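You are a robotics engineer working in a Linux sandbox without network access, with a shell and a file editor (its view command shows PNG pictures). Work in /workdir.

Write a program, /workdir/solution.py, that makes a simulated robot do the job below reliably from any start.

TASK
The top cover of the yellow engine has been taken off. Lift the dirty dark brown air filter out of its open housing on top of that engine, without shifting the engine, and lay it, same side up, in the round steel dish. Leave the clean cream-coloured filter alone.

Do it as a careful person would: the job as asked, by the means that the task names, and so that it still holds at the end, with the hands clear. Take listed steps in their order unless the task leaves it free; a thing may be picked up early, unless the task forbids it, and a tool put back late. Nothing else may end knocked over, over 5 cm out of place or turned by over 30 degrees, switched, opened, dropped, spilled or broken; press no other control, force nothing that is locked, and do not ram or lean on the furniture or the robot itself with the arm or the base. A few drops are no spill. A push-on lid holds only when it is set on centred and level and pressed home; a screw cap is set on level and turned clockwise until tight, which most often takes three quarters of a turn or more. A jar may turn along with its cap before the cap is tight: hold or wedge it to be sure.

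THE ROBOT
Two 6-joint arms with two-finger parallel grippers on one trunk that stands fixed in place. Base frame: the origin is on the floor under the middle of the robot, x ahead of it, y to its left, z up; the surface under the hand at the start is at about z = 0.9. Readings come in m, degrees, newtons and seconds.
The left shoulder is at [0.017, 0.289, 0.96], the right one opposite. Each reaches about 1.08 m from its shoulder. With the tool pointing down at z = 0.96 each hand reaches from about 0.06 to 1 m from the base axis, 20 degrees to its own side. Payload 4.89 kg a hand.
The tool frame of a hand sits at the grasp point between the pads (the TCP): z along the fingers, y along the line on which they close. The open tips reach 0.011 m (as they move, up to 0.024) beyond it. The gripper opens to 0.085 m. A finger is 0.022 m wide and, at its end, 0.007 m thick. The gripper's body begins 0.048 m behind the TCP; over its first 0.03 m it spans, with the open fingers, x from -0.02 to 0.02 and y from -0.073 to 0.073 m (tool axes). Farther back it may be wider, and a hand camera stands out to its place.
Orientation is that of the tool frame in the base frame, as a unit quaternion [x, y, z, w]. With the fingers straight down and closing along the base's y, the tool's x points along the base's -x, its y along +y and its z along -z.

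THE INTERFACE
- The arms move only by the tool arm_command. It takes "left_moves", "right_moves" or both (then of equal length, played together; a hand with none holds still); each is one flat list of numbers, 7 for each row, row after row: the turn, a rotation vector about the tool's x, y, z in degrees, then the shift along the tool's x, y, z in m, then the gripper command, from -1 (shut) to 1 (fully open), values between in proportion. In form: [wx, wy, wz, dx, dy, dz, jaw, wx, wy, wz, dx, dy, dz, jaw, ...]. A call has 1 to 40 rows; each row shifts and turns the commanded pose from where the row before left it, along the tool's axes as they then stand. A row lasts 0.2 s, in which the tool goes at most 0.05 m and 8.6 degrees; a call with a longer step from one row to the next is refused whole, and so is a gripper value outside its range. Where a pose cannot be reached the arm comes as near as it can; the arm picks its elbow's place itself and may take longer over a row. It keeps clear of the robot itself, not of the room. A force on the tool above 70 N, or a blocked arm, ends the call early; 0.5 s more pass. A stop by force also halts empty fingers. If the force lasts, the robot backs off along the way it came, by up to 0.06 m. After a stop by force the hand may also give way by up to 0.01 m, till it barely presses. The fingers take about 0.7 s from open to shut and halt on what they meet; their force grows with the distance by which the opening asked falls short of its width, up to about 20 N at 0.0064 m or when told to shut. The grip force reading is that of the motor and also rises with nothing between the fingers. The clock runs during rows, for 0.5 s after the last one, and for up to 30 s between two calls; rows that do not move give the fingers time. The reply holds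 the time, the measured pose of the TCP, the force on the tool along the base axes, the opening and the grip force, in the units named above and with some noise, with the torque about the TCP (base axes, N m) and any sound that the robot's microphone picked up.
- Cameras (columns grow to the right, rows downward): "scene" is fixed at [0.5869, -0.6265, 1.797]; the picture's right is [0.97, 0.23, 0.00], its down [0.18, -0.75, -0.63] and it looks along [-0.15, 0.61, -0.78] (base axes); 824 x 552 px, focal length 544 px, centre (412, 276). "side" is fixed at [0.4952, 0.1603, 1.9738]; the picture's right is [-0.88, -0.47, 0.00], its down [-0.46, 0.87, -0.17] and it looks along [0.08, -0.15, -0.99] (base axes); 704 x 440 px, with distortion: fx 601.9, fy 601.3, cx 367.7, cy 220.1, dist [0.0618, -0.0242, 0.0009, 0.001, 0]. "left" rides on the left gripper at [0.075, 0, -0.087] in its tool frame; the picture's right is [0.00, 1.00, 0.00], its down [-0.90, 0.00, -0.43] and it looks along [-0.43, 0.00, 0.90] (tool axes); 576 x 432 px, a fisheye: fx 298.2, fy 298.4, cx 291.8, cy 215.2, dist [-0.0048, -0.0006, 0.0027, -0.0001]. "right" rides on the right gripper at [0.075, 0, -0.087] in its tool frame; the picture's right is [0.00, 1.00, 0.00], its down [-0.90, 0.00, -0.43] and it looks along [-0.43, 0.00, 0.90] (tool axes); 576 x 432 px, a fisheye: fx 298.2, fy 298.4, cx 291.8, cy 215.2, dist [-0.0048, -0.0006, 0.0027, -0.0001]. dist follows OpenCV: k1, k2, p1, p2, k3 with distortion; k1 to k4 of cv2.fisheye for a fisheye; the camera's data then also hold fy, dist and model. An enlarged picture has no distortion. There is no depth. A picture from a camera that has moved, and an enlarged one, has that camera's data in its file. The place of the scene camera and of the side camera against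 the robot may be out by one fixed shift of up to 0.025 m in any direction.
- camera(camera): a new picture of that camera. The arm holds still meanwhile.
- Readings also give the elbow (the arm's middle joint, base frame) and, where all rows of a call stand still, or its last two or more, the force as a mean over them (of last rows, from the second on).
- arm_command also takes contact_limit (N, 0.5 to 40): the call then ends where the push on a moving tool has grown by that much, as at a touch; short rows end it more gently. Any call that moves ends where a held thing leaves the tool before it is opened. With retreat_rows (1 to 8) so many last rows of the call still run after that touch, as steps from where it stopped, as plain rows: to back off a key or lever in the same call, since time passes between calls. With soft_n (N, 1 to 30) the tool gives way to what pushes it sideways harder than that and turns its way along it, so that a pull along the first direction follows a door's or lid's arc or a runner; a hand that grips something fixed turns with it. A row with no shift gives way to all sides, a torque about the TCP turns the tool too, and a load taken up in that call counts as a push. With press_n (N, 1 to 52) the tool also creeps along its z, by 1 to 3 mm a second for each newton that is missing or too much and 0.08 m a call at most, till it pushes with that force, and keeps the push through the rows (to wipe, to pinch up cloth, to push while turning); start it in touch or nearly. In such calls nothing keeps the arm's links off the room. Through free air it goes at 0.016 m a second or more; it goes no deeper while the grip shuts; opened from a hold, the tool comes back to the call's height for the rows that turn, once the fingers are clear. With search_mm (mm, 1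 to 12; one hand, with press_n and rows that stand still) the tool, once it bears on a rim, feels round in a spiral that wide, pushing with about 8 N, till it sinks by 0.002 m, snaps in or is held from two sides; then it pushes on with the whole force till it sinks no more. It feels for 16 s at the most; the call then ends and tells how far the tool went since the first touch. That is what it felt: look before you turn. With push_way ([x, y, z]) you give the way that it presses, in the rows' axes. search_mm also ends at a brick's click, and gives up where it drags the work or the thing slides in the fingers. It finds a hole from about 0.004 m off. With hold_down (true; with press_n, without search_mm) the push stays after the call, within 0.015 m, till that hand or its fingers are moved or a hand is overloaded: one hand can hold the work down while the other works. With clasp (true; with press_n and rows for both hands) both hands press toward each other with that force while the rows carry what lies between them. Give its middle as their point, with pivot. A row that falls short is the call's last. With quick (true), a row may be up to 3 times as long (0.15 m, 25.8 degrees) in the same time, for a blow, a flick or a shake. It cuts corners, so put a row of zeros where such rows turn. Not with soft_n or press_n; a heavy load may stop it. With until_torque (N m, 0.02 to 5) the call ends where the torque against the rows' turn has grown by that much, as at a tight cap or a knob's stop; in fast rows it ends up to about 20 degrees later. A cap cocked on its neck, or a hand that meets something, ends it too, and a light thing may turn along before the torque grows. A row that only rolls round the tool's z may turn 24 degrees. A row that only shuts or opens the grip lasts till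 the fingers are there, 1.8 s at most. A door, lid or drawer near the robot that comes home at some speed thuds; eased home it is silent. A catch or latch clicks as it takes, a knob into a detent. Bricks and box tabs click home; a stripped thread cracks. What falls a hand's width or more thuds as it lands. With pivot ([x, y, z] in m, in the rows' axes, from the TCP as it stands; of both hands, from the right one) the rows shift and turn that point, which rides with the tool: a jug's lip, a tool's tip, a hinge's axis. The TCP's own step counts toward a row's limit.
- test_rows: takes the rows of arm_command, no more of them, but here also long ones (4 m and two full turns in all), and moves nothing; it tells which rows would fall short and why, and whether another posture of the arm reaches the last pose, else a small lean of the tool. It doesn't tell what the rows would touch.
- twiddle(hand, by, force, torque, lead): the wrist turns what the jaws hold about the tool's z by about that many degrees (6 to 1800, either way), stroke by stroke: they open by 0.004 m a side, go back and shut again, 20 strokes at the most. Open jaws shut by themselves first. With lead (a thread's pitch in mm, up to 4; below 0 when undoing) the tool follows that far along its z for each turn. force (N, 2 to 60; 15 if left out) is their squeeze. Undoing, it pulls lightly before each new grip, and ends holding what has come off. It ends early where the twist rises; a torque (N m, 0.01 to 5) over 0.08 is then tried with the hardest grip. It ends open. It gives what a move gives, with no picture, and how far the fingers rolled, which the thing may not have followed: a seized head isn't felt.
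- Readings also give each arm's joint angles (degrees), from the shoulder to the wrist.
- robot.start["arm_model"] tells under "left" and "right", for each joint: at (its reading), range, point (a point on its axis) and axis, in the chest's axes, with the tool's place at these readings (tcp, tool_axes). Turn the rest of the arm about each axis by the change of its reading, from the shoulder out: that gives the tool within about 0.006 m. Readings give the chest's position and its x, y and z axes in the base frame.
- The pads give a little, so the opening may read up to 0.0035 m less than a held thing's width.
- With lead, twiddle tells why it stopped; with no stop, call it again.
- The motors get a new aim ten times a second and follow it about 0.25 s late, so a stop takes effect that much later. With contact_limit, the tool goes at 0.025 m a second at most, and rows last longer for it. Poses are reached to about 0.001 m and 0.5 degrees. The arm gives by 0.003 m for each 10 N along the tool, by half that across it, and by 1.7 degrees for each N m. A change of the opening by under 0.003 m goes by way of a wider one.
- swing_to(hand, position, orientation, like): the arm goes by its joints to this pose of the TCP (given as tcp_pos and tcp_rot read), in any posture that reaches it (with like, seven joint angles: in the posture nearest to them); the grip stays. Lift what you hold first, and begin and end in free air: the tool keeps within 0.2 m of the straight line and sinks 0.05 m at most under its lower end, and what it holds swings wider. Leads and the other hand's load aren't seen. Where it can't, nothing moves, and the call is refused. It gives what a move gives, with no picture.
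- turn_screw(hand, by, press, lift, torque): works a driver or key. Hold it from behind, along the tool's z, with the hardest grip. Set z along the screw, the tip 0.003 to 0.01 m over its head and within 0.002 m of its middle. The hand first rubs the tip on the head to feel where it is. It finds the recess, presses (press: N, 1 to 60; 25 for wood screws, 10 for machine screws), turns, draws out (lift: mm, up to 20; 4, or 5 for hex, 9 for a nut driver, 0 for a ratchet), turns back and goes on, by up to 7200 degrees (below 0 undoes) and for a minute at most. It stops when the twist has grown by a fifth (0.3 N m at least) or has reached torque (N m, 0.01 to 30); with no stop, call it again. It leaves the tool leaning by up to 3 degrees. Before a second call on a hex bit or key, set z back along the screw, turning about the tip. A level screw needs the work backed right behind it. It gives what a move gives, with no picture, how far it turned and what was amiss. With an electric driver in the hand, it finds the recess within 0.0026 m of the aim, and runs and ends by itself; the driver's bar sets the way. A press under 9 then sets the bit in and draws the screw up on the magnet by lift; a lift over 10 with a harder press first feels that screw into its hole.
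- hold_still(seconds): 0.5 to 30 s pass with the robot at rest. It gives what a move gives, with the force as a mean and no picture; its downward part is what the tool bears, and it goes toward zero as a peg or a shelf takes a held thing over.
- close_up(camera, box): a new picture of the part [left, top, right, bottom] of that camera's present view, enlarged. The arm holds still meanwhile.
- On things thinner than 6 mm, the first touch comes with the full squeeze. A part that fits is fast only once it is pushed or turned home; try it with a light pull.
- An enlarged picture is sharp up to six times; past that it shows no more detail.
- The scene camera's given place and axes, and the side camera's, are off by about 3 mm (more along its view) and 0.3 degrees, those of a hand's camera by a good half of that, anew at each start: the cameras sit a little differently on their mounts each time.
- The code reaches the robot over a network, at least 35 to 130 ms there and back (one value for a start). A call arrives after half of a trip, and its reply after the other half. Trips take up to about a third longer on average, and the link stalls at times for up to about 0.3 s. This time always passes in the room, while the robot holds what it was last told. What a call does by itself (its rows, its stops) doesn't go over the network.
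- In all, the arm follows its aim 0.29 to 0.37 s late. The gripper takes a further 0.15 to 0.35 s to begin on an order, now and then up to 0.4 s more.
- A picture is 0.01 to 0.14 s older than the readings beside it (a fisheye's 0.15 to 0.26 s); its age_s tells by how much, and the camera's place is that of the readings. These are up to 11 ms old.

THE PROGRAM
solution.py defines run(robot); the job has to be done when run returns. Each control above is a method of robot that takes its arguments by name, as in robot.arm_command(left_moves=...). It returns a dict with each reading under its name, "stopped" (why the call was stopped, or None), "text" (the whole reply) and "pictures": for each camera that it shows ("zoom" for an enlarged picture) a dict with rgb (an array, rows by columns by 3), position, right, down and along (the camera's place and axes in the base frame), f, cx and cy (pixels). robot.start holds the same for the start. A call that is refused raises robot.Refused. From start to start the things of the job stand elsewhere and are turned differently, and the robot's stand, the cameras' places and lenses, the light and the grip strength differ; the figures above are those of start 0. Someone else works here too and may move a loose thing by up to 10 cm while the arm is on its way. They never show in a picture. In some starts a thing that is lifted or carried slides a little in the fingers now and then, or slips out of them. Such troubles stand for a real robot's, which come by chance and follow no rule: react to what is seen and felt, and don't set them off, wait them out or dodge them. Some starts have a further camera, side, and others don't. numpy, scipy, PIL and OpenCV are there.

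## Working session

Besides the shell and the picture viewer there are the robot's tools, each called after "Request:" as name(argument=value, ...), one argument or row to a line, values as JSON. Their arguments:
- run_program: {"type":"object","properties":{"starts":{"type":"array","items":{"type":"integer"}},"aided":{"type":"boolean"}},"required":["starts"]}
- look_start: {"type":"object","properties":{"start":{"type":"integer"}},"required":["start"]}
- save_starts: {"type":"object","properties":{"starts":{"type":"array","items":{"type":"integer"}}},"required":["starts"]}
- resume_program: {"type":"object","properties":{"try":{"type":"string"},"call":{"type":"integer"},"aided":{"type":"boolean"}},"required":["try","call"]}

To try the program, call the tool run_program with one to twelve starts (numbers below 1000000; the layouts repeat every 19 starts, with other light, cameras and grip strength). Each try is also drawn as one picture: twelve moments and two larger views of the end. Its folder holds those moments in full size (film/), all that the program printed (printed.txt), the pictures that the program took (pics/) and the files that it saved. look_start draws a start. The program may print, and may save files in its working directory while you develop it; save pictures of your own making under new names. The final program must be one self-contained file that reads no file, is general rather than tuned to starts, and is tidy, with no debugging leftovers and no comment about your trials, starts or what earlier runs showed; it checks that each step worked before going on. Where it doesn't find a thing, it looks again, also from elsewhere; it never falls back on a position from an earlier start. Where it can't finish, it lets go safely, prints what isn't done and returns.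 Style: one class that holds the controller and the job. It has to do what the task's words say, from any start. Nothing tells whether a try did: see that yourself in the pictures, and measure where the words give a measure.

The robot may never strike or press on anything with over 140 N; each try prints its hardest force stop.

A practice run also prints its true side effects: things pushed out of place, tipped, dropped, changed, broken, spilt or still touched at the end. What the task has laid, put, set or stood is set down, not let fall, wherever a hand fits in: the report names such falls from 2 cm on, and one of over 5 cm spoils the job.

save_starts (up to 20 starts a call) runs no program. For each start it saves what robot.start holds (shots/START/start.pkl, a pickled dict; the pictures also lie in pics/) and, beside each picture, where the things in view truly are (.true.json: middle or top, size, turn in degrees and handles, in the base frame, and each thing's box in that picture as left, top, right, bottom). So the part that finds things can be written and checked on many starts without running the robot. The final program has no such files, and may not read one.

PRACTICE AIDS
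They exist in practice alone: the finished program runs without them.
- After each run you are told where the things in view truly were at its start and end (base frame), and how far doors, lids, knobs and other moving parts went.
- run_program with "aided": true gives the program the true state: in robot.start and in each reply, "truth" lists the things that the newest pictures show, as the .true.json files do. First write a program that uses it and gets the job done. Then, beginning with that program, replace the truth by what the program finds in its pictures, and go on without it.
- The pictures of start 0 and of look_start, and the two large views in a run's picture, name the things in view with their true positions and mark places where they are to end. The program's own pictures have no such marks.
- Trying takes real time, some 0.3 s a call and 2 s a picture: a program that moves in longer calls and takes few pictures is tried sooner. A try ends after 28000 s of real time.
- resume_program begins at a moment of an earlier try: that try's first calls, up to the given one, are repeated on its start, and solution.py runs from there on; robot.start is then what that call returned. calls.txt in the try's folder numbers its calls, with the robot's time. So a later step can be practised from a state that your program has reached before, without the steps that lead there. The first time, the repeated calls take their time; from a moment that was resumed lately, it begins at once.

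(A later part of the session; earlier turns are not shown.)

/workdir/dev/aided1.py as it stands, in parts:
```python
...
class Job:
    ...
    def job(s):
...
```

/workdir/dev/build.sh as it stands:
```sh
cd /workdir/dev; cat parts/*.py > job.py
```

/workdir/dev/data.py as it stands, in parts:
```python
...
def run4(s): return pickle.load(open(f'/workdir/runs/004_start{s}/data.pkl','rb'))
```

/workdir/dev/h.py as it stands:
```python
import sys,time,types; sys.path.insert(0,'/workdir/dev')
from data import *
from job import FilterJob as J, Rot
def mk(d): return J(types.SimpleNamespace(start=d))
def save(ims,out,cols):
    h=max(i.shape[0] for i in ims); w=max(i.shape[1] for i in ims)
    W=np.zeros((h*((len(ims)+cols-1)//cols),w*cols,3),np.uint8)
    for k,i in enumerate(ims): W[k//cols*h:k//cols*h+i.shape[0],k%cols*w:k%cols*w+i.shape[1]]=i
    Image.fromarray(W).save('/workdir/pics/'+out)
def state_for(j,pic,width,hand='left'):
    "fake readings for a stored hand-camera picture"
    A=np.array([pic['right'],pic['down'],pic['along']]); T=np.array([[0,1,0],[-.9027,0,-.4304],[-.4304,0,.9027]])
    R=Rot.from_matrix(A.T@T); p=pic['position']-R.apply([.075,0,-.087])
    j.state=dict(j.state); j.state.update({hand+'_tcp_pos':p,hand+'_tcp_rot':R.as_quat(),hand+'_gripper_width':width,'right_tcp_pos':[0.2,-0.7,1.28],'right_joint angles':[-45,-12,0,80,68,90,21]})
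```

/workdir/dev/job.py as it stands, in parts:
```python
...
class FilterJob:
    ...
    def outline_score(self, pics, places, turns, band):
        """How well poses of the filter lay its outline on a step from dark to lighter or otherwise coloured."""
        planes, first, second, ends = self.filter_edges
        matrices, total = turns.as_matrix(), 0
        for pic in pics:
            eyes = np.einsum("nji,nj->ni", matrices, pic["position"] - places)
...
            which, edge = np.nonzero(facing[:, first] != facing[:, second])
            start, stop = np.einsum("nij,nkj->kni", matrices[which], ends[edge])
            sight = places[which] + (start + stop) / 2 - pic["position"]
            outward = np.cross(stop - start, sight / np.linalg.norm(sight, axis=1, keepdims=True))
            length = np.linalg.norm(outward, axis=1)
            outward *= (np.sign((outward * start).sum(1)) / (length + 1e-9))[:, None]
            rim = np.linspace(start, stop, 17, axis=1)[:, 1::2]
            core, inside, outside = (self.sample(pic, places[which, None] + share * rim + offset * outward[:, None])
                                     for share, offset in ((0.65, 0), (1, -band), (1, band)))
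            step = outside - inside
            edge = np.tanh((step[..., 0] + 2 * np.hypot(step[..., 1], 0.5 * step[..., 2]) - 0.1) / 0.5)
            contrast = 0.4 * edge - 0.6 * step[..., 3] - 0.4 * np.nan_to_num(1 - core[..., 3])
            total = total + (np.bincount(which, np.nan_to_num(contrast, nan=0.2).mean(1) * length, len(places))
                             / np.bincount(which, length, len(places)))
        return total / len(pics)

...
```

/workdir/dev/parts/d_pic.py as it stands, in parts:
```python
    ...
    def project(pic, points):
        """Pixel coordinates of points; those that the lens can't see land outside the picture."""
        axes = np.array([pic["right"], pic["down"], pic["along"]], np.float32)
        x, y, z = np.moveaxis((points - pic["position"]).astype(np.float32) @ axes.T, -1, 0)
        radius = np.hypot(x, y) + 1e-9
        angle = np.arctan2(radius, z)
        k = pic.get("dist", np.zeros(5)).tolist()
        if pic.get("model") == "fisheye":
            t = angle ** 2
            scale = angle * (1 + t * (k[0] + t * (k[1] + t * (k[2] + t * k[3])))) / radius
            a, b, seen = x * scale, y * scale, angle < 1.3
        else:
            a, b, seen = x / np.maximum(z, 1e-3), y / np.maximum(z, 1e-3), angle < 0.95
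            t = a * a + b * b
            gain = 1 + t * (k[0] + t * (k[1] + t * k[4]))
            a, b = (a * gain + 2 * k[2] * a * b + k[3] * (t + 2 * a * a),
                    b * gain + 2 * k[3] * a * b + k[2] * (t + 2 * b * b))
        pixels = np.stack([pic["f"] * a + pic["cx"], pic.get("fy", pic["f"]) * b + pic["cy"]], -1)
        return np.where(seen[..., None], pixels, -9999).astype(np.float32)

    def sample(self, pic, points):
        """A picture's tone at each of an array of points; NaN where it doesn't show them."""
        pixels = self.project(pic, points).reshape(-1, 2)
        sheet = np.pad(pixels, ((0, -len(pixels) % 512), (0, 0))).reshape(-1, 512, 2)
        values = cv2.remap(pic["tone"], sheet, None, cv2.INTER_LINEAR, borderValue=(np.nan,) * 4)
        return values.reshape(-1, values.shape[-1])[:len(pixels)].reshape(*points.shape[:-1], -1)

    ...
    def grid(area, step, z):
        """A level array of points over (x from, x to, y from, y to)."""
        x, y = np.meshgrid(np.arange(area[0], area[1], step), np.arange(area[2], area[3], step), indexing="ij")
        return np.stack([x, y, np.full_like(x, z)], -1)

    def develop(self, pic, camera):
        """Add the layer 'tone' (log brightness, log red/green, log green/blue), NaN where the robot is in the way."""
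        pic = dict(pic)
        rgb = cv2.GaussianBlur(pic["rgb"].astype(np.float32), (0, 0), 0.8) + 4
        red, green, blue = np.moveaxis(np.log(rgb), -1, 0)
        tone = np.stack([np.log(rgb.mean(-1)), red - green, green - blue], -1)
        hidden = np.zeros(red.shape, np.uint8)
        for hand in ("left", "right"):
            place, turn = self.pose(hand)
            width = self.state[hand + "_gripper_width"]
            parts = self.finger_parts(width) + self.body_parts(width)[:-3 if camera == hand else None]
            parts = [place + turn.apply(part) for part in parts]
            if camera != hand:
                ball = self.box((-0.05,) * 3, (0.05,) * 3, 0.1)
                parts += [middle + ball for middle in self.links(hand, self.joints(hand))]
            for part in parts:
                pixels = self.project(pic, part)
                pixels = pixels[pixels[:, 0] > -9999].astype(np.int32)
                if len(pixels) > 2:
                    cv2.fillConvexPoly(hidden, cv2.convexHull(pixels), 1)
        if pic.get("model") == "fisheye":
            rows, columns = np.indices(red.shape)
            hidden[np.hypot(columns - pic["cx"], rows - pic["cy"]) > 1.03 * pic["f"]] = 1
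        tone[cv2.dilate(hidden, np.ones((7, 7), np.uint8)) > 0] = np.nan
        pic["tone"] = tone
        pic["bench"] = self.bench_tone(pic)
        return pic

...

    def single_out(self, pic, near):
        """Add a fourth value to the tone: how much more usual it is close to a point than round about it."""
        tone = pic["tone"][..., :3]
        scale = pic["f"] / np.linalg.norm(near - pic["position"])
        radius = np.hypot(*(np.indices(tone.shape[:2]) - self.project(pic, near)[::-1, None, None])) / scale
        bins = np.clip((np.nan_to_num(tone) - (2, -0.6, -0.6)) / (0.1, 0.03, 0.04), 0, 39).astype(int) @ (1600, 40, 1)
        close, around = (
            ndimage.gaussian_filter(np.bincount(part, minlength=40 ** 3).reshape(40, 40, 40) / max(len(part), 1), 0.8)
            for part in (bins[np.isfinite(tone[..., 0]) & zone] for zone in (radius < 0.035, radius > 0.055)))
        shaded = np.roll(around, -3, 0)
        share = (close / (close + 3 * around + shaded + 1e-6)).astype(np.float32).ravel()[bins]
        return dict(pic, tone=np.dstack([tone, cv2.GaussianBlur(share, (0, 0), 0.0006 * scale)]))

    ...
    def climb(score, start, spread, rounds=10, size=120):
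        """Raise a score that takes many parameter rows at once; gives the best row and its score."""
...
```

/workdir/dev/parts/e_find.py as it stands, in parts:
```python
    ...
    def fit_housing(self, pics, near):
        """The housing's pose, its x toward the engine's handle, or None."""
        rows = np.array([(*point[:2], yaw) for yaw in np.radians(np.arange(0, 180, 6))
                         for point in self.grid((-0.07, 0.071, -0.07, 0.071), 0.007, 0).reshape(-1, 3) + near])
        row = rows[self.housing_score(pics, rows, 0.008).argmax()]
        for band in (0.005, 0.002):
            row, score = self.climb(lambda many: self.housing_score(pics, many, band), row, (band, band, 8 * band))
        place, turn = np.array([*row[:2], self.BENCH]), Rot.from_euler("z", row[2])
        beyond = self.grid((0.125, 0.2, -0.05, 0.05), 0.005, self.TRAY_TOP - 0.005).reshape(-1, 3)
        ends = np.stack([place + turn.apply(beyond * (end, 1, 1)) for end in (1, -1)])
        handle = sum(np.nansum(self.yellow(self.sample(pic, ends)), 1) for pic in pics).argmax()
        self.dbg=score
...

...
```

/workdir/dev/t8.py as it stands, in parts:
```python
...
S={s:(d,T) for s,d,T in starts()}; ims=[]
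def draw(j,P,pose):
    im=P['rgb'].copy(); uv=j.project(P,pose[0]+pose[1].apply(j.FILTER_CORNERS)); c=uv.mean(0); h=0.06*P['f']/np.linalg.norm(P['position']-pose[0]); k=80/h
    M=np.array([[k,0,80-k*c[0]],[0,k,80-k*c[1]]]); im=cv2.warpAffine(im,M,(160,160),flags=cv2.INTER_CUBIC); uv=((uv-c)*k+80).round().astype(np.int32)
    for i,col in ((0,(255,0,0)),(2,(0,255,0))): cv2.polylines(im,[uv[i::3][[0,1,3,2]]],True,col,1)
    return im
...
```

View /workdir/pics/m5.png

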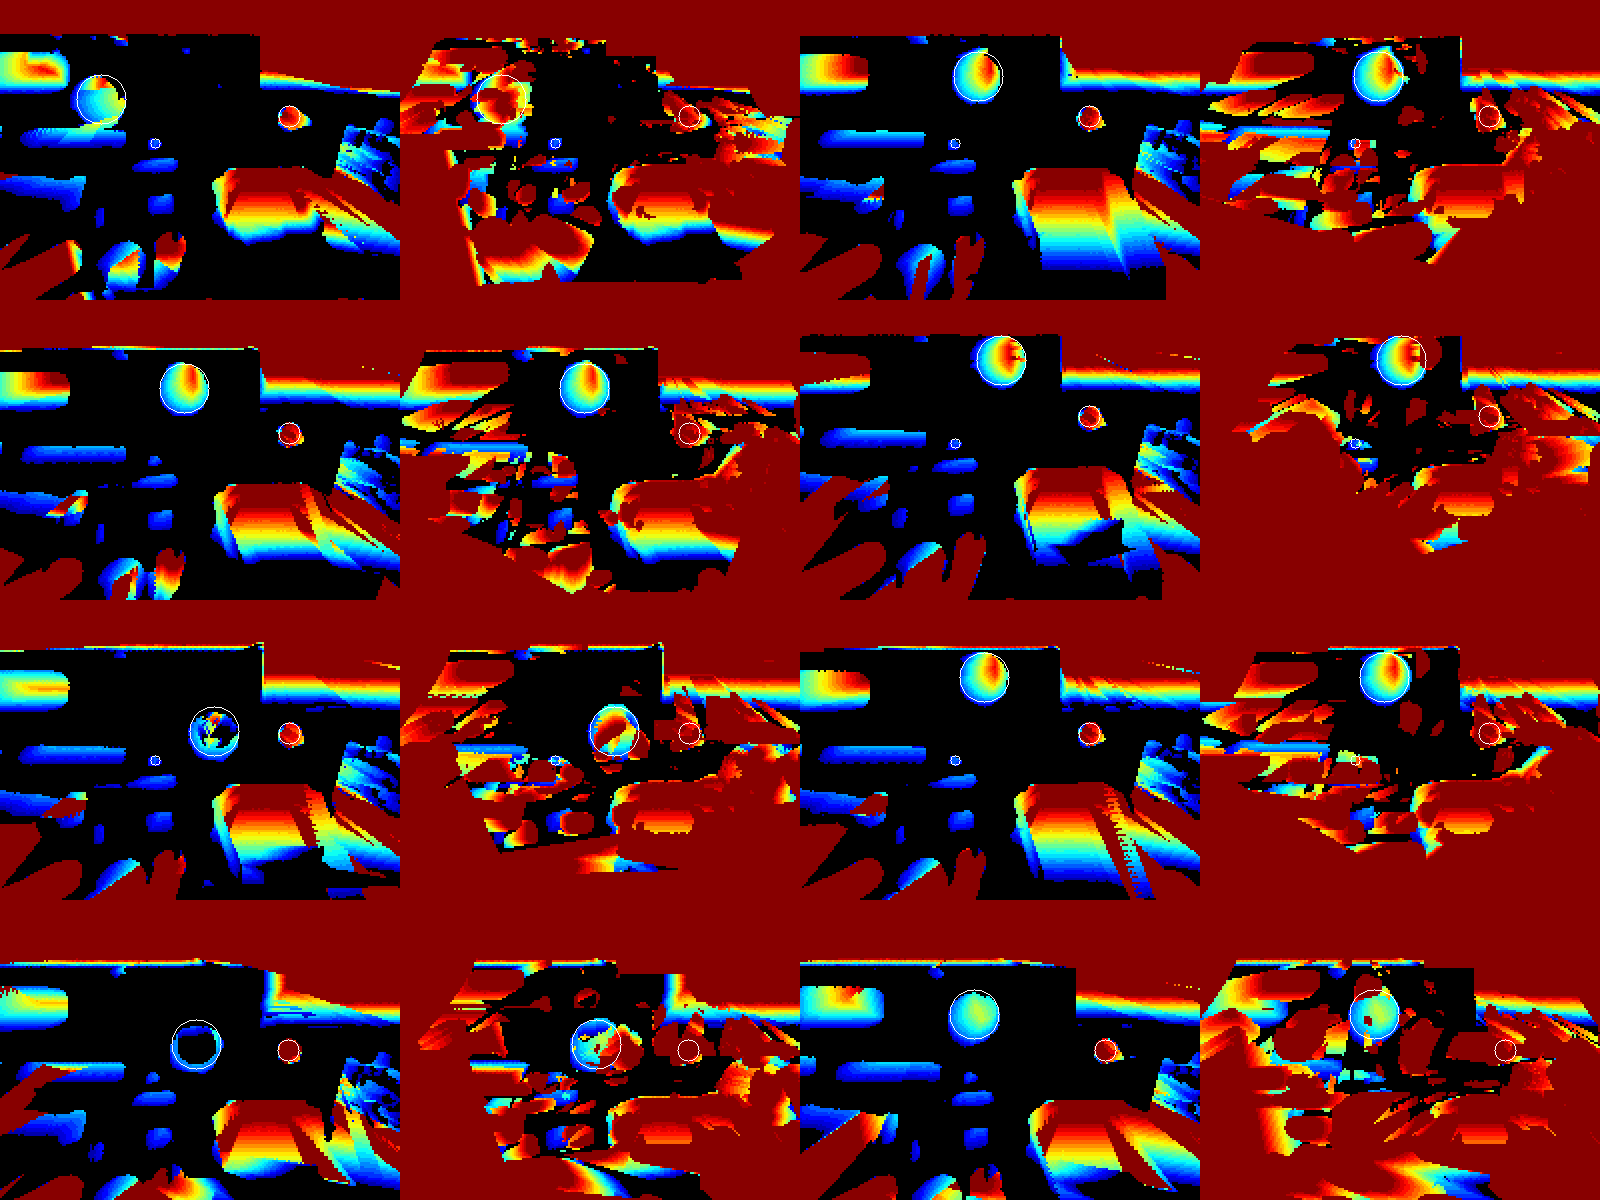

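```bash
cd /workdir/dev; cat > parts/a_head.py <<'EOF'
"""Move the dirty air filter from the engine's open housing into the steel dish."""
import functools
import itertools
from types import SimpleNamespace

import cv2
import numpy as np
from scipy import ndimage
from scipy.spatial import ConvexHull
from scipy.spatial.transform import Rotation as Rot


class FilterJob:
    """Controller and job. A pose is a pair (position, Rotation) in the base frame; lengths are in m.

    A step that fails raises RuntimeError; the job then lets go safely, looks again and makes a new plan.
    """

    # The things. Heights are above the bench; pairs are half length and half width.
    BENCH = 0.9
    TRAY_FLOOR, TRAY_TOP = 0.171, 0.187
    TRAY_INSIDE, TRAY_OUTSIDE = (0.102, 0.043), (0.109, 0.050)
    ENGINE_ENDS, ENGINE_HALF_WIDTH, HANDLE_TOP = (-0.156, 0.233), 0.067, 0.2
    DISH_FLOOR, DISH_RIM = 0.014, 0.042
    DISH_FLOOR_RADIUS, DISH_RADIUS = 0.062, 0.074

    # The filter's own axes: x along its length, z from its black frame toward its pleats.
    FILTER_CORNERS = np.array([
        (x * i, y * j, z) for i in (-1, 1) for j in (-1, 1)
        for x, y, z in ((0.035, 0.024, -0.010), (0.035, 0.024, -0.005), (0.031, 0.021, 0.010))])
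    FILTER_WIDTHS = (0.064, 0.042, 0.020)
    PLEAT_PITCH = 0.0058
    # The ways in which it can lie: pleats up, on either long edge, pleats down.
    RESTS = [Rot.from_euler("x", angle, degrees=True) for angle in (0, 101, -101, 180)]

    # Least scores at which a fit is believed.
    HOUSING_SURE, DISH_SURE, FILTER_SURE, STRIPED = 0.6, 0.5, 0.3, 0.06

    OPEN = 0.085
    DOWN = Rot.from_quat([0, 1, 0, 0])
    UP = np.array([0.0, 0.0, 1.0])
    AREA, CELL = (0.15, 1.05, -0.6, 0.6), 0.002
    ATTEMPTS = 10

EOF
cat > parts/b_state.py <<'EOF'
    def __init__(self, robot):
        self.robot = robot
        self.state = start = robot.start
        self.model = {hand: {key: np.array(value, float) for key, value in start["arm_model"][hand].items()}
                      for hand in ("left", "right")}
        self.chest_place, self.chest_turn = np.array(start["chest position"]), np.array(start["chest axes"]).T
        self.opening = {"left": self.OPEN, "right": self.OPEN}
        self.hand = None            # the hand at work; the other one is parked
        self.held = None            # the grasp by which it holds the filter
        self.housing = None         # pose on the bench under the middle of the housing
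        self.dish = None            # point on the bench under the middle of the dish
        self.blocked = []           # hand poses that met something on the way down
        self.filter_edges = self.hull_edges()
        self.voxels = np.stack([self.grid(self.AREA, 3 * self.CELL, self.BENCH + height)
                                for height in np.arange(0.004, 0.22, 0.01)], 2).astype(np.float32)
        self.solid = np.ones(self.voxels.shape[:3], bool)
        self.cells = self.grid(self.AREA, self.CELL, self.BENCH)
        self.floor = self.bare = self.vacant = self.heights = None

    def pose(self, hand):
        return np.array(self.state[hand + "_tcp_pos"]), Rot.from_quat(self.state[hand + "_tcp_rot"])

    def width(self, hand):
        return self.state[hand + "_gripper_width"]

    def raised(self, pose, height):
        return pose[0] + height * self.UP, pose[1]

    @staticmethod
    def tilt(turn):
        """Degrees between a frame's z and straight up."""
        return np.degrees(np.arccos(np.clip(turn.as_matrix()[2, 2], -1, 1)))

EOF
cat > parts/c_geo.py <<'EOF'
    # ------------------------------------------------------------------ shape and reach of the robot

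    @staticmethod
    def tip(width):
        """How far the finger tips stand beyond the TCP at an opening."""
        swing = (width / 2 - 0.0049) / 0.0572
        return 0.0572 * np.sqrt(1 - swing ** 2) - 0.0321

    @staticmethod
    def box(low, high, step):
        """Points on the faces of a box."""
        axes = [np.linspace(a, b, int(np.ceil(abs(b - a) / step)) + 1) for a, b in zip(low, high)]
        points = np.array(list(itertools.product(*axes)))
        return points[(np.isclose(points, low) | np.isclose(points, high)).any(1)]

    @functools.lru_cache(maxsize=None)
    def hand_parts(self, width):
        """Lists of boxes in the tool frame, as point sets: the pads, the gripper, and what is mounted on it."""
        y, z = width / 2, self.tip(width)
        pads = [self.box((-0.011, side * y, z - back), (0.011, side * (y + thick), z - front), 0.0056)
                for side in (-1, 1) for thick, back, front in ((0.007, 0.006, 0), (0.013, 0.04, 0.006))]
        gripper = [self.box((-0.02, side * inner, back), (0.02, side * outer, front), 0.014) for side in (-1, 1)
                   for inner, outer, back, front in ((y - 0.004, y + 0.022, -0.05, z - 0.04),
                                                     (y - 0.012, y + 0.033, -0.07, z - 0.052),
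                                                     (0.015, 0.072, -0.105, -0.07))]
        gripper.append(self.box((-0.03, -0.03, -0.105), (0.03, 0.03, -0.064), 0.014))
        mounted = [self.box(low, high, 0.014) for low, high in (((-0.053, -0.02, -0.12), (-0.02, 0.02, -0.085)),
                                                                ((-0.04, -0.04, -0.2), (0.04, 0.04, -0.105)),
                                                                ((0.04, -0.025, -0.12), (0.1, 0.025, -0.085)))]
        return pads, gripper, mounted

    def chain(self, hand, angles):
        """Joint points, joint axes, TCP and tool axes of an arm at these joint angles (degrees)."""
        model = self.model[hand]
        turn, shift, points, axes = self.chest_turn, self.chest_place, [], []
        for point, axis, angle in zip(model["point"], model["axis"], np.radians(angles - model["at"])):
            points.append(turn @ point + shift)
            axes.append(turn @ axis)
            turn = turn @ cv2.Rodrigues(axis * angle)[0]
            shift = points[-1] - turn @ point
        return np.array(points), np.array(axes), turn @ model["tcp"] + shift, turn @ model["tool_axes"].T

    def links(self, hand, angles):
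        """Points along the middle of the arm's links."""
        points, _, tcp, tool = self.chain(hand, angles)
        knots = [*points[1:6], tcp - 0.242 * tool[:, 2], tcp - 0.19 * tool[:, 2]]
        return np.concatenate([np.linspace(a, b, int(np.linalg.norm(b - a) / 0.03) + 2)
                               for a, b in zip(knots, knots[1:])])

    def solve(self, hand, pose, spare):
        """Joint angles that reach a pose with so many degrees to spare at every joint, or None."""
        angles, (low, high) = self.model[hand]["at"], self.model[hand]["range"].T
        for _ in range(25):
            points, axes, tcp, tool = self.chain(hand, angles)
            error = np.concatenate([pose[0] - tcp, 0.3 * cv2.Rodrigues(pose[1].as_matrix() @ tool.T)[0][:, 0]])
            if np.linalg.norm(error) < 0.001:
                return angles if (np.minimum(angles - low, high - angles)[low < high] >= spare).all() else None
            jacobian = np.hstack([np.cross(axes, tcp - points), 0.3 * axes])
            step = jacobian @ np.linalg.solve(jacobian.T @ jacobian + 1e-4 * np.eye(6), error)
            angles = angles + np.degrees(step) * min(1, 0.4 / np.abs(step).max())
            angles = np.append(np.clip(angles, low, high)[:-1], (angles[-1] + 180) % 360 - 180)
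        return None

    def base(self, hand):
        return self.chest_place + self.chest_turn @ self.model[hand]["point"][0]

    def bearing(self, hand, place):
        x, y, _ = place - self.base(hand)
        return np.arctan2(y, x)

    def attitude(self, hand, pose):
        """A hand pose's lean, as a level rotation vector, and its yaw against the direction of the arm."""
        axis = np.cross(-self.UP, pose[1].apply(self.UP))
        lean = axis / (np.linalg.norm(axis) + 1e-12) * np.radians(180 - self.tilt(pose[1]))
        yaw = (Rot.from_rotvec(-lean) * pose[1] * self.DOWN.inv()).as_rotvec()[2] - self.bearing(hand, pose[0])
        return np.array([*lean[:2], (yaw + np.pi) % (2 * np.pi) - np.pi])

    def turn_for(self, hand, place, attitude):
        """The hand's rotation at a place for an attitude."""
        yaw = attitude[2] + self.bearing(hand, place)
        return Rot.from_rotvec([*attitude[:2], 0]) * Rot.from_euler("z", yaw) * self.DOWN

EOF
python3 - <<'EOF'
p='parts/d_pic.py'; s=open(p).read()
a=s.index('    def develop'); b=s.index('    def single_out')
s=s[:a]+'''    def robot_mask(self, pic, camera):
        """Where the arms, the hands and a held filter hide a picture's view."""
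        hidden = np.zeros(pic["rgb"].shape[:2], np.uint8)
        for hand in ("left", "right"):
            place, turn = self.pose(hand)
            pads, gripper, mounted = self.hand_parts(round(self.width(hand), 3))
            parts = pads + gripper + (mounted if camera != hand else [])
            parts += [self.held.load] if self.held and hand == self.hand else []
            parts = [place + turn.apply(part) for part in parts]
            if camera != hand:
                cube = self.box((-0.05,) * 3, (0.05,) * 3, 0.1)
                parts += [middle + cube for middle in self.links(hand, np.array(self.state[hand + "_joint angles"]))]
            for part in parts:
                pixels = self.project(pic, part)
                pixels = pixels[pixels[:, 0] > -9999].astype(np.int32)
                if len(pixels) > 2:
                    cv2.fillConvexPoly(hidden, cv2.convexHull(pixels), 1)
        if pic.get("model") == "fisheye":
            rows, columns = np.indices(hidden.shape)
            hidden[np.hypot(columns - pic["cx"], rows - pic["cy"]) > 1.03 * pic["f"]] = 1
        return cv2.dilate(hidden, np.ones((7, 7), np.uint8)) > 0

    def develop(self, pic, camera):
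        """Add 'tone' (logs of brightness, red/green and green/blue; NaN where hidden) and the tone of the 'wood'."""
        rgb = cv2.GaussianBlur(pic["rgb"].astype(np.float32), (0, 0), 0.8) + 4
        red, green, blue = np.moveaxis(np.log(rgb), -1, 0)
        pic = dict(pic, tone=np.dstack([np.log(rgb.mean(-1)), red - green, green - blue]))
        pic["tone"][self.robot_mask(pic, camera)] = np.nan
        bench = self.sample(pic, self.grid(self.AREA, 0.01, self.BENCH)).reshape(-1, 3)
        brown = bench[(bench[:, 1] > 0.08) & (bench[:, 1] < 0.45) & (np.abs(bench[:, 2] - 0.15) < 0.25)]
        return dict(pic, wood=np.median(brown, 0) if len(brown) > 20 else np.array([4.8, 0.2, 0.15]))

    def picture(self, camera):
        """A new picture; a hand's camera also improves the map."""
        pic = self.develop(self.robot.camera(camera=camera)["pictures"][camera], camera)
        if camera in self.opening:
            self.carve(pic, 0.003)
            self.survey()
        return pic

    def close_up(self, near):
        """An enlarged picture of what lies round a point, from the working hand's camera."""
        lens = self.robot.start["pictures"][self.hand]
        place, turn = self.pose(self.hand)
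        first_turn = Rot.from_quat(self.robot.start[self.hand + "_tcp_rot"])
        point = self.robot.start[self.hand + "_tcp_pos"] + (first_turn * turn.inv()).apply(near - place)
        half = lens["f"] * np.arctan(0.085 / np.linalg.norm(point - lens["position"]))
        size = np.array(lens["rgb"].shape[1::-1]) - 1
        middle = np.clip(self.project(lens, point), 20, size - 20)
        box = np.concatenate([np.maximum(middle - half, 0), np.minimum(middle + half, size)])
        reply = self.robot.close_up(camera=self.hand, box=[int(edge) for edge in box])
        return self.develop(reply["pictures"]["zoom"], self.hand)

'''+s[b:]
open(p,'w').write(s)
p='parts/e_find.py'; s=open(p).read()
s=s.replace('pic["bench"]','pic["wood"]').replace('        self.dbg=score\n','')
s=s.replace('''        return (place, turn * Rot.from_euler("z", np.pi * handle)) if score > 0.35 else None''','''        return (place, turn * Rot.from_euler("z", np.pi * handle)), score''')
s=s.replace("The housing's pose, its x toward the engine's handle, or None.","The housing's pose, with x toward the engine's handle, and its score.")
open(p,'w').write(s)
EOF
cat > parts/g_map.py <<'EOF'
    # ------------------------------------------------------------------ what stands on the bench

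    def carve(self, pic, doubt):
        """Mark as empty all space through which a picture shows bare wood; doubt is how far its aim may be out."""
        light, red, green = np.moveaxis(pic["tone"] - pic["wood"], -1, 0)
        wood = (np.abs(light) < 0.55) & (red > -0.09) & (red < 0.2) & (np.abs(green) < 0.17) & (green - red < 0.1)
        scale = pic["f"] / (pic["position"][2] - self.BENCH)
        wood = cv2.medianBlur(wood.astype(np.uint8), 2 * int(0.006 * scale) + 1)
        wood = (cv2.distanceTransform(wood, cv2.DIST_L2, 3) > doubt * scale).astype(np.float32)
        self.solid[self.solid] = ~(self.sample(dict(pic, tone=np.dstack([wood] * 3)), self.voxels[self.solid])[:, 0] > 0.5)

    def survey(self):
        """Make the maps: the floor that the filter can lie on, and the heights of all that stands there."""
        rows, columns = ((np.arange(count) + 1) // 3 for count in self.cells.shape[:2])
        carved = 0.01 * np.cumprod(self.solid, 2).sum(2)
        height = carved.take(rows, 0, mode="clip").take(columns, 1, mode="clip")
        self.bare = height == 0
        front = ndimage.grey_opening(self.bare.argmax(0), size=int(0.2 / self.CELL))
        height[np.arange(len(height))[:, None] < front + 3] = 0
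        floor = np.zeros_like(height)
        self.vacant = self.bare.copy()
        if self.dish is not None:
            radius = np.linalg.norm(self.cells - self.dish, axis=-1)
            inside, near = radius < self.DISH_RADIUS + 0.003, radius < self.DISH_RADIUS + 0.02
            height[near & (height < 0.2)] = 0
            height[inside] = np.interp(radius[inside], (self.DISH_FLOOR_RADIUS, self.DISH_RADIUS),
                                       (self.DISH_FLOOR, self.DISH_RIM))
            floor[inside] = self.DISH_FLOOR
            self.bare &= ~inside
            self.vacant |= near
        if self.housing is not None:
            along, across, _ = np.moveaxis((self.cells - self.housing[0]) @ self.housing[1].as_matrix(), -1, 0)
            off = np.maximum(np.abs(across) - self.ENGINE_HALF_WIDTH,
                             np.maximum(self.ENGINE_ENDS[0] - along, along - self.ENGINE_ENDS[1]))
            tray = (np.abs(along) < self.TRAY_INSIDE[0]) & (np.abs(across) < self.TRAY_INSIDE[1])
            height[off < 0.06] = np.minimum(height[off < 0.06], self.TRAY_TOP)
            height[off < 0] = floor[off < 0] = self.TRAY_TOP
            height[(off < 0) & (along > self.TRAY_OUTSIDE[0] + 0.03)] = self.HANDLE_TOP
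            height[tray] = floor[tray] = self.TRAY_FLOOR
            self.bare &= off > 0
            self.vacant |= (off < 0) & (np.abs(along) < self.TRAY_OUTSIDE[0] + 0.005)
        self.floor = self.BENCH + floor
        self.heights = {}
        for margin in (0, 0.002, 0.006, 0.01, 0.05):
            disc = cv2.getStructuringElement(cv2.MORPH_ELLIPSE, (2 * round(margin / self.CELL) + 1,) * 2)
            self.heights[margin] = self.BENCH + cv2.dilate(height.astype(np.float32), disc)

    def read(self, chart, points):
        """A map's values under points."""
        cells = np.rint((points[..., :2] - self.AREA[::2]) / self.CELL).astype(int)
        return chart[np.clip(cells[..., 0], 0, chart.shape[0] - 1), np.clip(cells[..., 1], 0, chart.shape[1] - 1)]

    def clearance(self, points, margin):
        """Least height of points above what stands within a margin of them."""
        return (points[:, 2] - self.read(self.heights[margin], points)).min()

    def in_sight(self, points, eye):
        """Which points an eye above them sees past the things on the bench."""
        rise = (eye - points) / np.maximum(eye[2] - points[..., 2:], 0.01)
        steps = (points + height * rise for height in np.arange(0.02, 0.22, 0.015))
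        return np.all([step[..., 2] > self.read(self.heights[0], step) for step in steps], 0)

    def hand_room(self, pose, widths, margin):
        """Free height under the hand at all these openings, keeping its pads a margin from things beside them."""
        place, matrix, room = pose[0], pose[1].as_matrix().T, np.inf
        for width in widths:
            pads, gripper, mounted = self.hand_parts(round(width, 3))
            room = min(room, self.clearance(place + np.concatenate(pads) @ matrix, margin),
                       self.clearance(place + np.concatenate(gripper + mounted) @ matrix, 0.01) - 0.006)
        return room

    def arm_room(self, hand, pose, spare):
        """Free height under the forearm and wrist at a pose; minus infinity if it is out of reach."""
        angles = self.solve(hand, pose, spare)
        if angles is None:
            return -np.inf
        points = self.links(hand, angles)
        return self.clearance(points[np.argmax(points[:, 2]) if len(points) < 9 else -20:], 0.05) - 0.05

    def bare_spots(self):
        """A few places on the bench with as much bare wood round them as can be had, near the dish."""
        free = cv2.distanceTransform(np.pad(self.bare, 1).astype(np.uint8), cv2.DIST_L2, 5)[1:-1, 1:-1] * self.CELL
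        score = np.where(free > 0.06, free - 0.15 * np.linalg.norm(self.cells - self.dish, axis=-1), -np.inf)
        spots = []
        while len(spots) < 3 and np.isfinite(score.max()):
            spots.append(self.cells[np.unravel_index(score.argmax(), score.shape)])
            score[np.linalg.norm(self.cells - spots[-1], axis=-1) < 0.08] = -np.inf
        return spots

EOF
sed -i 's/points\[np.argmax(points\[:, 2\]) if len(points) < 9 else -20:\]/points[-22:]/' parts/g_map.py
cat > parts/f_filter.py <<'EOF'
    # ------------------------------------------------------------------ finding the filter

    def dark_patches(self, pic):
        """Points on the floor, the likeliest first, where a picture shows something dark and nothing else stood."""
        points = np.dstack([self.cells[..., :2], self.floor + 0.012])[::2, ::2]
        tone = self.sample(pic, points)
        light, red, green = np.moveaxis(tone - pic["wood"], -1, 0)
        dark = (light + 2 * np.clip(red - np.clip(green, 0, 0.15), -0.2, 0) < -0.6) & (tone[..., 2] < 0.55)
        dark = (dark & self.vacant[::2, ::2] & self.in_sight(points, pic["position"])).astype(np.float32)
        disc = np.hypot(*np.mgrid[-5:6, -5:6]) < 5.3
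        share = cv2.filter2D(dark, -1, disc / disc.sum())
        score = share * (1 - 0.5 * cv2.blur(dark, (35, 35)))
        patches = []
        while len(patches) < 3 and score.max() > 0.3:
            middle = points[np.unravel_index(score.argmax(), score.shape)]
            for _ in range(3):
                close = np.linalg.norm(points - middle, axis=-1) < 0.042
                middle = np.average(points[close], 0, (share * dark)[close] + 1e-6)
            patches.append(middle - 0.012 * self.UP)
            score[(score == score.max()) | (np.linalg.norm((points - middle)[..., :2], axis=-1) < 0.06)] = 0
        return patches

    def hull_edges(self):
        """The planes of the filter's outline, and for each edge the two planes that meet in it and its ends.

        The light passes between the tips of the pleats, so the outline ends a little under them.
        """
        hull = ConvexHull(np.minimum(self.FILTER_CORNERS, (1, 1, 0.007)))
        pairs = [(i, j) for i, row in enumerate(hull.neighbors) for j in row
                 if i < j and not np.allclose(hull.equations[i], hull.equations[j])]
        ends = np.array([hull.points[np.intersect1d(hull.simplices[i], hull.simplices[j])] for i, j in pairs])
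        return (hull.equations, *np.transpose(pairs), ends)

    def outline_score(self, pics, places, turns, band):
        """How well poses of the filter lay its outline round what is dark and unlike its surroundings."""
        planes, first, second, ends = self.filter_edges
        matrices, total = turns.as_matrix(), 0
        for pic in pics:
            eyes = np.einsum("nji,nj->ni", matrices, pic["position"] - places)
            facing = eyes @ planes[:, :3].T + planes[:, 3] > 0
            which, edge = np.nonzero(facing[:, first] != facing[:, second])
            start, stop = np.einsum("nij,nkj->kni", matrices[which], ends[edge])
            sight = places[which] + (start + stop) / 2 - pic["position"]
            outward = np.cross(stop - start, sight / np.linalg.norm(sight, axis=1, keepdims=True))
            length = np.linalg.norm(outward, axis=1) + 1e-9
            outward *= (np.sign((outward * start).sum(1)) / length)[:, None]
            rim = np.linspace(start, stop, 17, axis=1)[:, 1::2]
            core, inside, outside = (self.sample(pic, places[which, None] + share * rim + offset * outward[:, None])
                                     for share, offset in ((0.65, 0), (1, -band), (1, band)))
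            step = outside - inside
            contrast = np.tanh((step[..., 0] + 2 * np.hypot(step[..., 1], 0.5 * step[..., 2]) - 0.1) / 0.5)
            fit = np.nan_to_num(0.5 * contrast - 0.5 * step[..., 3] - 0.3 * np.nan_to_num(1 - core[..., 3]), nan=0.1)
            total = total + np.bincount(which, fit.mean(1) * length) / np.bincount(which, length)
        return total / len(pics)

    def refine(self, pics, pose, level, bands):
        """Improve a pose of the filter, keeping its height and tilt if level is set; gives it and its score."""
        place, turn = pose
        spread = np.array([1, 1, 0, 0, 0, 35] if level else [1, 1, 1, 35, 35, 35])
        for band in bands:
            row, score = self.climb(
                lambda rows: self.outline_score(pics, place + rows[:, :3], Rot.from_rotvec(rows[:, 3:]) * turn, band),
                np.zeros(6), spread * band, rounds=6 if level else 10)
            place, turn = place + row[:3], Rot.from_rotvec(row[3:]) * turn
        return (place, turn), score

    def resting(self, floor, turn):
        """Pose of the filter with its lowest corner at the height of a point, and its middle over it."""
        return floor - turn.apply(self.FILTER_CORNERS)[:, 2].min() * self.UP, turn

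    def pleats(self, pics, pose):
        """Strength of the stripes on the face where a pose has the pleats; NaN if no picture shows that face."""
        place, turn = pose
        face = self.grid((-0.024, 0.024, -0.014, 0.015), 0.0005, 0.007)[:, ::8]
        waves = np.exp(2j * np.pi * np.outer(np.linspace(0.85, 1.15, 7) / self.PLEAT_PITCH, face[:, 0, 0]))
        strengths = [np.nan]
        for pic in pics:
            sight = turn.inv().apply(pic["position"] - place)
            light = self.sample(pic, place + face @ turn.as_matrix().T)[..., 0]
            if sight[2] > 0.25 * np.linalg.norm(sight) and np.isfinite(light).mean() > 0.7:
                light = np.nan_to_num(light - np.nanmean(light))
                light -= ndimage.gaussian_filter1d(light, 8, axis=0)
                strengths.append(np.median(np.abs(waves @ light).max(0)) * 2 / len(face))
        return np.fmax.reduce(strengths)

    def darkness(self, pics, pose):
        """Log brightness of the filter against that of the wood."""
        body = pose[0] + pose[1].apply(self.box((-0.026, -0.016, -0.004), (0.026, 0.016, 0.004), 0.002))
        light = np.concatenate([self.sample(pic, body)[:, 0] for pic in pics])
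        return np.median(light[np.isfinite(light)]) - self.wood[0] if np.isfinite(light).any() else 0

    def fit_flat(self, pic, near):
        """Pose of the filter lying pleats up on the floor near a point, from one close-up, or None."""
        middle = np.append(near[:2], self.read(self.floor, near) + 0.01)
        pics = [self.single_out(pic, middle)]
        spots = self.grid((-0.018, 0.019, -0.018, 0.019), 0.006, 0).reshape(-1, 3) + middle
        yaws = np.repeat(np.arange(0, 180, 12), len(spots))
        places, turns = np.tile(spots, (15, 1)), Rot.from_euler("z", yaws[:, None], degrees=True)
        best = int(self.outline_score(pics, places, turns, 0.006).argmax())
        pics = [self.single_out(pic, places[best])]
        pose, score = self.refine(pics, (places[best], turns[best]), True, (0.004, 0.002))
        self.log('flat', score, self.pleats(pics, pose), self.darkness(pics, pose), pose)
        sure = score > self.FILTER_SURE and self.pleats(pics, pose) > self.STRIPED and self.darkness(pics, pose) < -0.2
        return pose if sure else None

    def fit_any(self, views, near):
        """Pose of the filter lying any way over a point, from close-ups from several sides, or None."""
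        tilts = np.array([(0, 0), (0, 0), (0, 180), (0, 90), (0, 30), (0, 60), (90, 0), (30, 0), (60, 0)])
        random, count = np.random.default_rng(0), 700 * len(tilts)
        angles = np.column_stack([random.uniform(0, 360, count), tilts.repeat(700, 0)])
        turns = Rot.from_euler("ZYX", angles, degrees=True)
        places = near + random.uniform((-0.02, -0.02, -0.006), (0.02, 0.02, 0.016), (count, 3))
        places[:, 2] -= (turns.as_matrix()[:, 2] @ self.FILTER_CORNERS.T).min(1)
        pics = [self.single_out(view, near + 0.015 * self.UP) for view in views]
        leaders = self.outline_score(pics, places, turns, 0.007).reshape(len(tilts), -1).argmax(1)
        fits = [self.refine(pics, (places[i], turns[int(i)]), False, (0.006, 0.003))
                for i in leaders + 700 * np.arange(len(tilts))]
        place, turn = max(fits, key=lambda fit: fit[1])[0]
        pics = [self.single_out(view, place) for view in views]
        sides = [self.refine(pics, (place, turn * flip), False, (0.003, 0.002)) for flip in self.RESTS[::3]]
        pose, score = max(sides, key=lambda side: (np.nan_to_num(self.pleats(pics, side[0]), nan=self.STRIPED), side[1]))
        self.log('any', score, self.pleats(pics, pose), self.darkness(pics, pose), pose)
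        if score < self.FILTER_SURE or self.darkness(pics, pose) > -0.2:
            return None
        return self.settle(pics, pose, score)

    def settle(self, pics, pose, score):
        """Take the nearest way of lying on the floor instead of a free pose, if it fits about as well."""
        place, turn = pose
        up = max((turn.apply(rest.inv().apply(self.UP)) for rest in self.RESTS), key=lambda axis: axis[2])
        level = self.resting(np.append(place[:2], self.read(self.floor, place)),
                             Rot.from_rotvec(np.cross(up, self.UP) / np.sinc(np.arccos(min(up[2], 1)) / np.pi)) * turn)
        if up[2] < 0.88 or abs(level[0][2] - place[2]) > 0.009:
            return pose
        level, level_score = self.refine(pics, level, True, (0.002,))
        self.log('settle', level_score, 0, 0, level)
        return level if level_score > score - 0.1 else pose

EOF
cat > parts/z_log.py <<'EOF'
    def log(self, tag, score, a, b, pose):
        print(f'   {tag} {score:.2f} pl {a:.2f} dk {b:.2f}', np.round(pose[0], 4), np.round(pose[1].as_euler('ZYX', degrees=True)))
EOF
sh build.sh
cat > t11.py <<'EOF'
from h import *
from t8 import draw,S
np.set_printoptions(precision=3,suppress=True,linewidth=200)
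def setup(s):
    d,T=S[s]; j=mk(d)
    for c,p in d['pictures'].items():
        P=j.develop(p,c); j.carve(P,0.003 if c in('left','right') else 0.018)
        if c=='left': j.wood=P['wood']
    f=np.array(T['dirty air filter']['centre']); j.housing=(np.array([f[0],f[1]+.008,.9]),Rot.from_euler('z',np.pi/2)); j.dish=np.array([*T['steel parts dish']['centre'][:2],.9]); j.survey()
    return j,d,T
if __name__=='__main__':
  ims=[]
  for s in (8,9,11,12,13,14,15,16,17,18):
    j,d,T=setup(s); L=run4(s); zi=[i for i,e in enumerate(L) if 'zoom' in e[0]][-3:]
    F=L[zi[-1]][2]['dirty air filter']; c=np.array(F['centre']); Ps=[]; o=[]
    for i in zi:
        state_for(j,L[i-1][1]['left'],.085); Ps.append(j.develop(L[i][1]['zoom'],'left')); W=j.develop(L[i-1][1]['left'],'left'); j.wood=W['wood']
        o.append([((q-c)[:2]*1000).round().astype(int).tolist() for q in j.dark_patches(W)])
        if i==zi[0]: near=j.dark_patches(W)[0]
    e=[e for e in L if 'scene' in e[1]][-1]; o.append([((q-c)[:2]*1000).round().astype(int).tolist() for q in j.dark_patches(j.develop(e[1]['scene'],'scene'))])
    print(s,c,F['yaw'],F['tilt'],o); j.fit_flat(Ps[0],near); pose=j.fit_any(Ps,near)
    if pose: ims+=[draw(j,P,pose) for P in Ps]
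  save(ims,'m4.png',9)
EOF
python3 t11.py
```

```text
8 [ 0.503 -0.316  0.924] -147.0 0 [[[4, 4]], [[3, 9], [20, 25]], [[-10, 6], [-34, -15], [226, -218]], [[1, 5], [19, -80], [193, 478]]]
   flat 0.75 pl 0.39 dk -1.18 [ 0.502 -0.312  0.924] [33.  0.  0.]
   any 0.66 pl 0.39 dk -0.80 [ 0.501 -0.312  0.925] [-146.    1.   -4.]
   settle 0.65 pl 0.00 dk 0.00 [ 0.502 -0.312  0.924] [-147.    0.    0.]
9 [ 0.447 -0.076  0.924] -132.0 0 [[[-2, 4], [123, 251]], [[2, 12], [18, 295]], [[-8, 0], [140, 453], [-22, -23]], [[7, -1], [30, 232], [50, -10]]]
   flat 0.79 pl 0.41 dk -1.06 [ 0.445 -0.074  0.924] [49.  0.  0.]
   any 0.71 pl 0.42 dk -0.76 [ 0.447 -0.073  0.924] [-132.    1.   -6.]
   settle 0.70 pl 0.00 dk 0.00 [ 0.447 -0.073  0.924] [-132.    0.    0.]
11 [0.762 0.16  1.097] -98.0 0 [[[5, -3], [-186, -148]], [[12, -15], [-197, -129]], [[19, 9], [11, -2]], [[-1, -21], [-381, -422], [-265, 82]]]
   flat 0.54 pl 0.39 dk -1.03 [0.769 0.154 1.081] [81.  0.  0.]
   any 0.55 pl 0.39 dk -0.98 [0.76  0.158 1.1  ] [82. -1.  4.]
   settle 0.50 pl 0.00 dk 0.00 [0.763 0.157 1.097] [82.  0.  0.]
12 [0.605 0.151 0.91 ] -102.0 180 [[[4, 0], [-211, -223], [93, -485]], [[0, 4], [-214, -212]], [[1, 1]], [[4, -21], [-242, -308], [-213, -281]]]
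   flat 0.68 pl 0.00 dk -0.21 [0.609 0.151 0.91 ] [78.  0.  0.]
   any 0.70 pl nan dk -0.53 [0.606 0.152 0.908] [  78.   -1. -173.]
   settle 0.69 pl 0.00 dk 0.00 [0.605 0.152 0.91 ] [ 78.   0. 180.]
13 [0.715 0.165 0.91 ] -112.0 180 [[[-2, -10], [-200, -321]], [[-242, -333], [-5, -16], [-216, -333]], [[-6, -8]], [[-294, -50]]]
   flat 0.52 pl 0.00 dk -0.24 [0.718 0.162 0.91 ] [69.  0.  0.]
   any 0.61 pl nan dk -0.43 [0.715 0.163 0.91 ] [ 68.   2. 179.]
   settle 0.61 pl 0.00 dk 0.00 [0.715 0.163 0.91 ] [ 69.   0. 180.]
14 [0.656 0.093 0.923] -92.0 101 [[[-122, -287], [-3, -4]], [[0, -6], [-134, -270]], [[1, -1]], [[-2, -8], [-152, -356]]]
   flat 0.10 pl nan dk 0.00 [ 0.54  -0.182  0.924] [108.   0.   0.]
   any 0.10 pl nan dk 0.00 [ 0.536 -0.201  0.931] [-14.   0.   0.]
15 [0.711 0.097 0.91 ] -111.0 180 [[[4, -4], [94, -447]], [[2, -3], [-359, 34], [-138, -234]], [[2, -2], [97, -447]], [[5, -18], [190, -65]]]
   flat 0.70 pl 0.00 dk -0.23 [0.717 0.094 0.91 ] [69.  0.  0.]
   any 0.69 pl nan dk -0.43 [0.713 0.095 0.911] [  70.   -1. -172.]
   settle 0.67 pl 0.00 dk 0.00 [0.714 0.096 0.91 ] [ 69.   0. 180.]
16 [0.668 0.098 0.91 ] -98.0 0 [[[-1, 0], [-176, -327], [76, -403]], [[-4, 5], [-173, -306]], [[-5, -1], [75, -398], [-168, -294]], [[5, 15], [-38, 351], [127, -394]]]
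   flat 0.78 pl 0.48 dk -0.88 [0.668 0.1   0.91 ] [81.  0.  0.]
   any 0.73 pl 0.54 dk -0.85 [0.668 0.1   0.906] [82.  1. -5.]
   settle 0.69 pl 0.00 dk 0.00 [0.667 0.1   0.91 ] [83.  0.  0.]
17 [ 0.514 -0.092  0.91 ] 38.0 180 [[[23, 5], [64, 270], [298, 171]], [[5, 5], [65, 265], [297, 143]], [[-2, -3], [-96, 227], [322, -132]], [[-84, -142], [2, -17], [-101, -157]]]
   flat 0.72 pl 0.00 dk -0.29 [ 0.52  -0.095  0.91 ] [38.  0.  0.]
   any 0.69 pl nan dk -0.33 [ 0.516 -0.092  0.905] [-143.   -2.  179.]
   settle 0.52 pl 0.00 dk 0.00 [ 0.515 -0.092  0.91 ] [-142.    0.  180.]
18 [ 0.509 -0.058  0.935] -132.0 59 [[[117, 285], [0, 309], [-4, 266]], [[0, -4], [-2, 304]], [[-72, -4], [126, 483], [-72, 234]], [[11, -11], [-42, -120], [-3, -86]]]
   flat 0.10 pl nan dk 0.00 [0.617 0.235 0.91 ] [28.  0.  0.]
   any 0.10 pl nan dk 0.00 [0.629 0.208 0.918] [-169.    0.    0.]
```

```bash
cd /workdir/dev; cat > t12.py <<'EOF'
from t11 import *
from cam import project as pj
ims=[]
for s,k in ((9,0),(12,0),(13,1),(14,0),(16,0),(17,0),(18,0),(18,2),(13,3)):
    j,d,T=setup(s); L=run4(s); zi=[i for i,e in enumerate(L) if 'zoom' in e[0]][-3:]; i=zi[min(k,2)]
    state_for(j,L[i-1][1]['left'],.085); W=j.develop(L[i-1][1]['left'],'left') if k<3 else j.develop([e for e in L if 'scene' in e[1]][-1][1]['scene'],'scene')
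    im=W['rgb'].copy()
    for n,q in enumerate(j.dark_patches(W)):
        u=j.project(W,q+[0,0,.012]).astype(int); cv2.circle(im,tuple(u),14,(0,255,0),1); cv2.putText(im,str(n),tuple(u+12),0,.6,(0,255,0),2)
    ims.append(cv2.resize(im,(512,384)))
save(ims,'m5.png',3)
EOF
python3 t12.py
```

```text
(no output)
```

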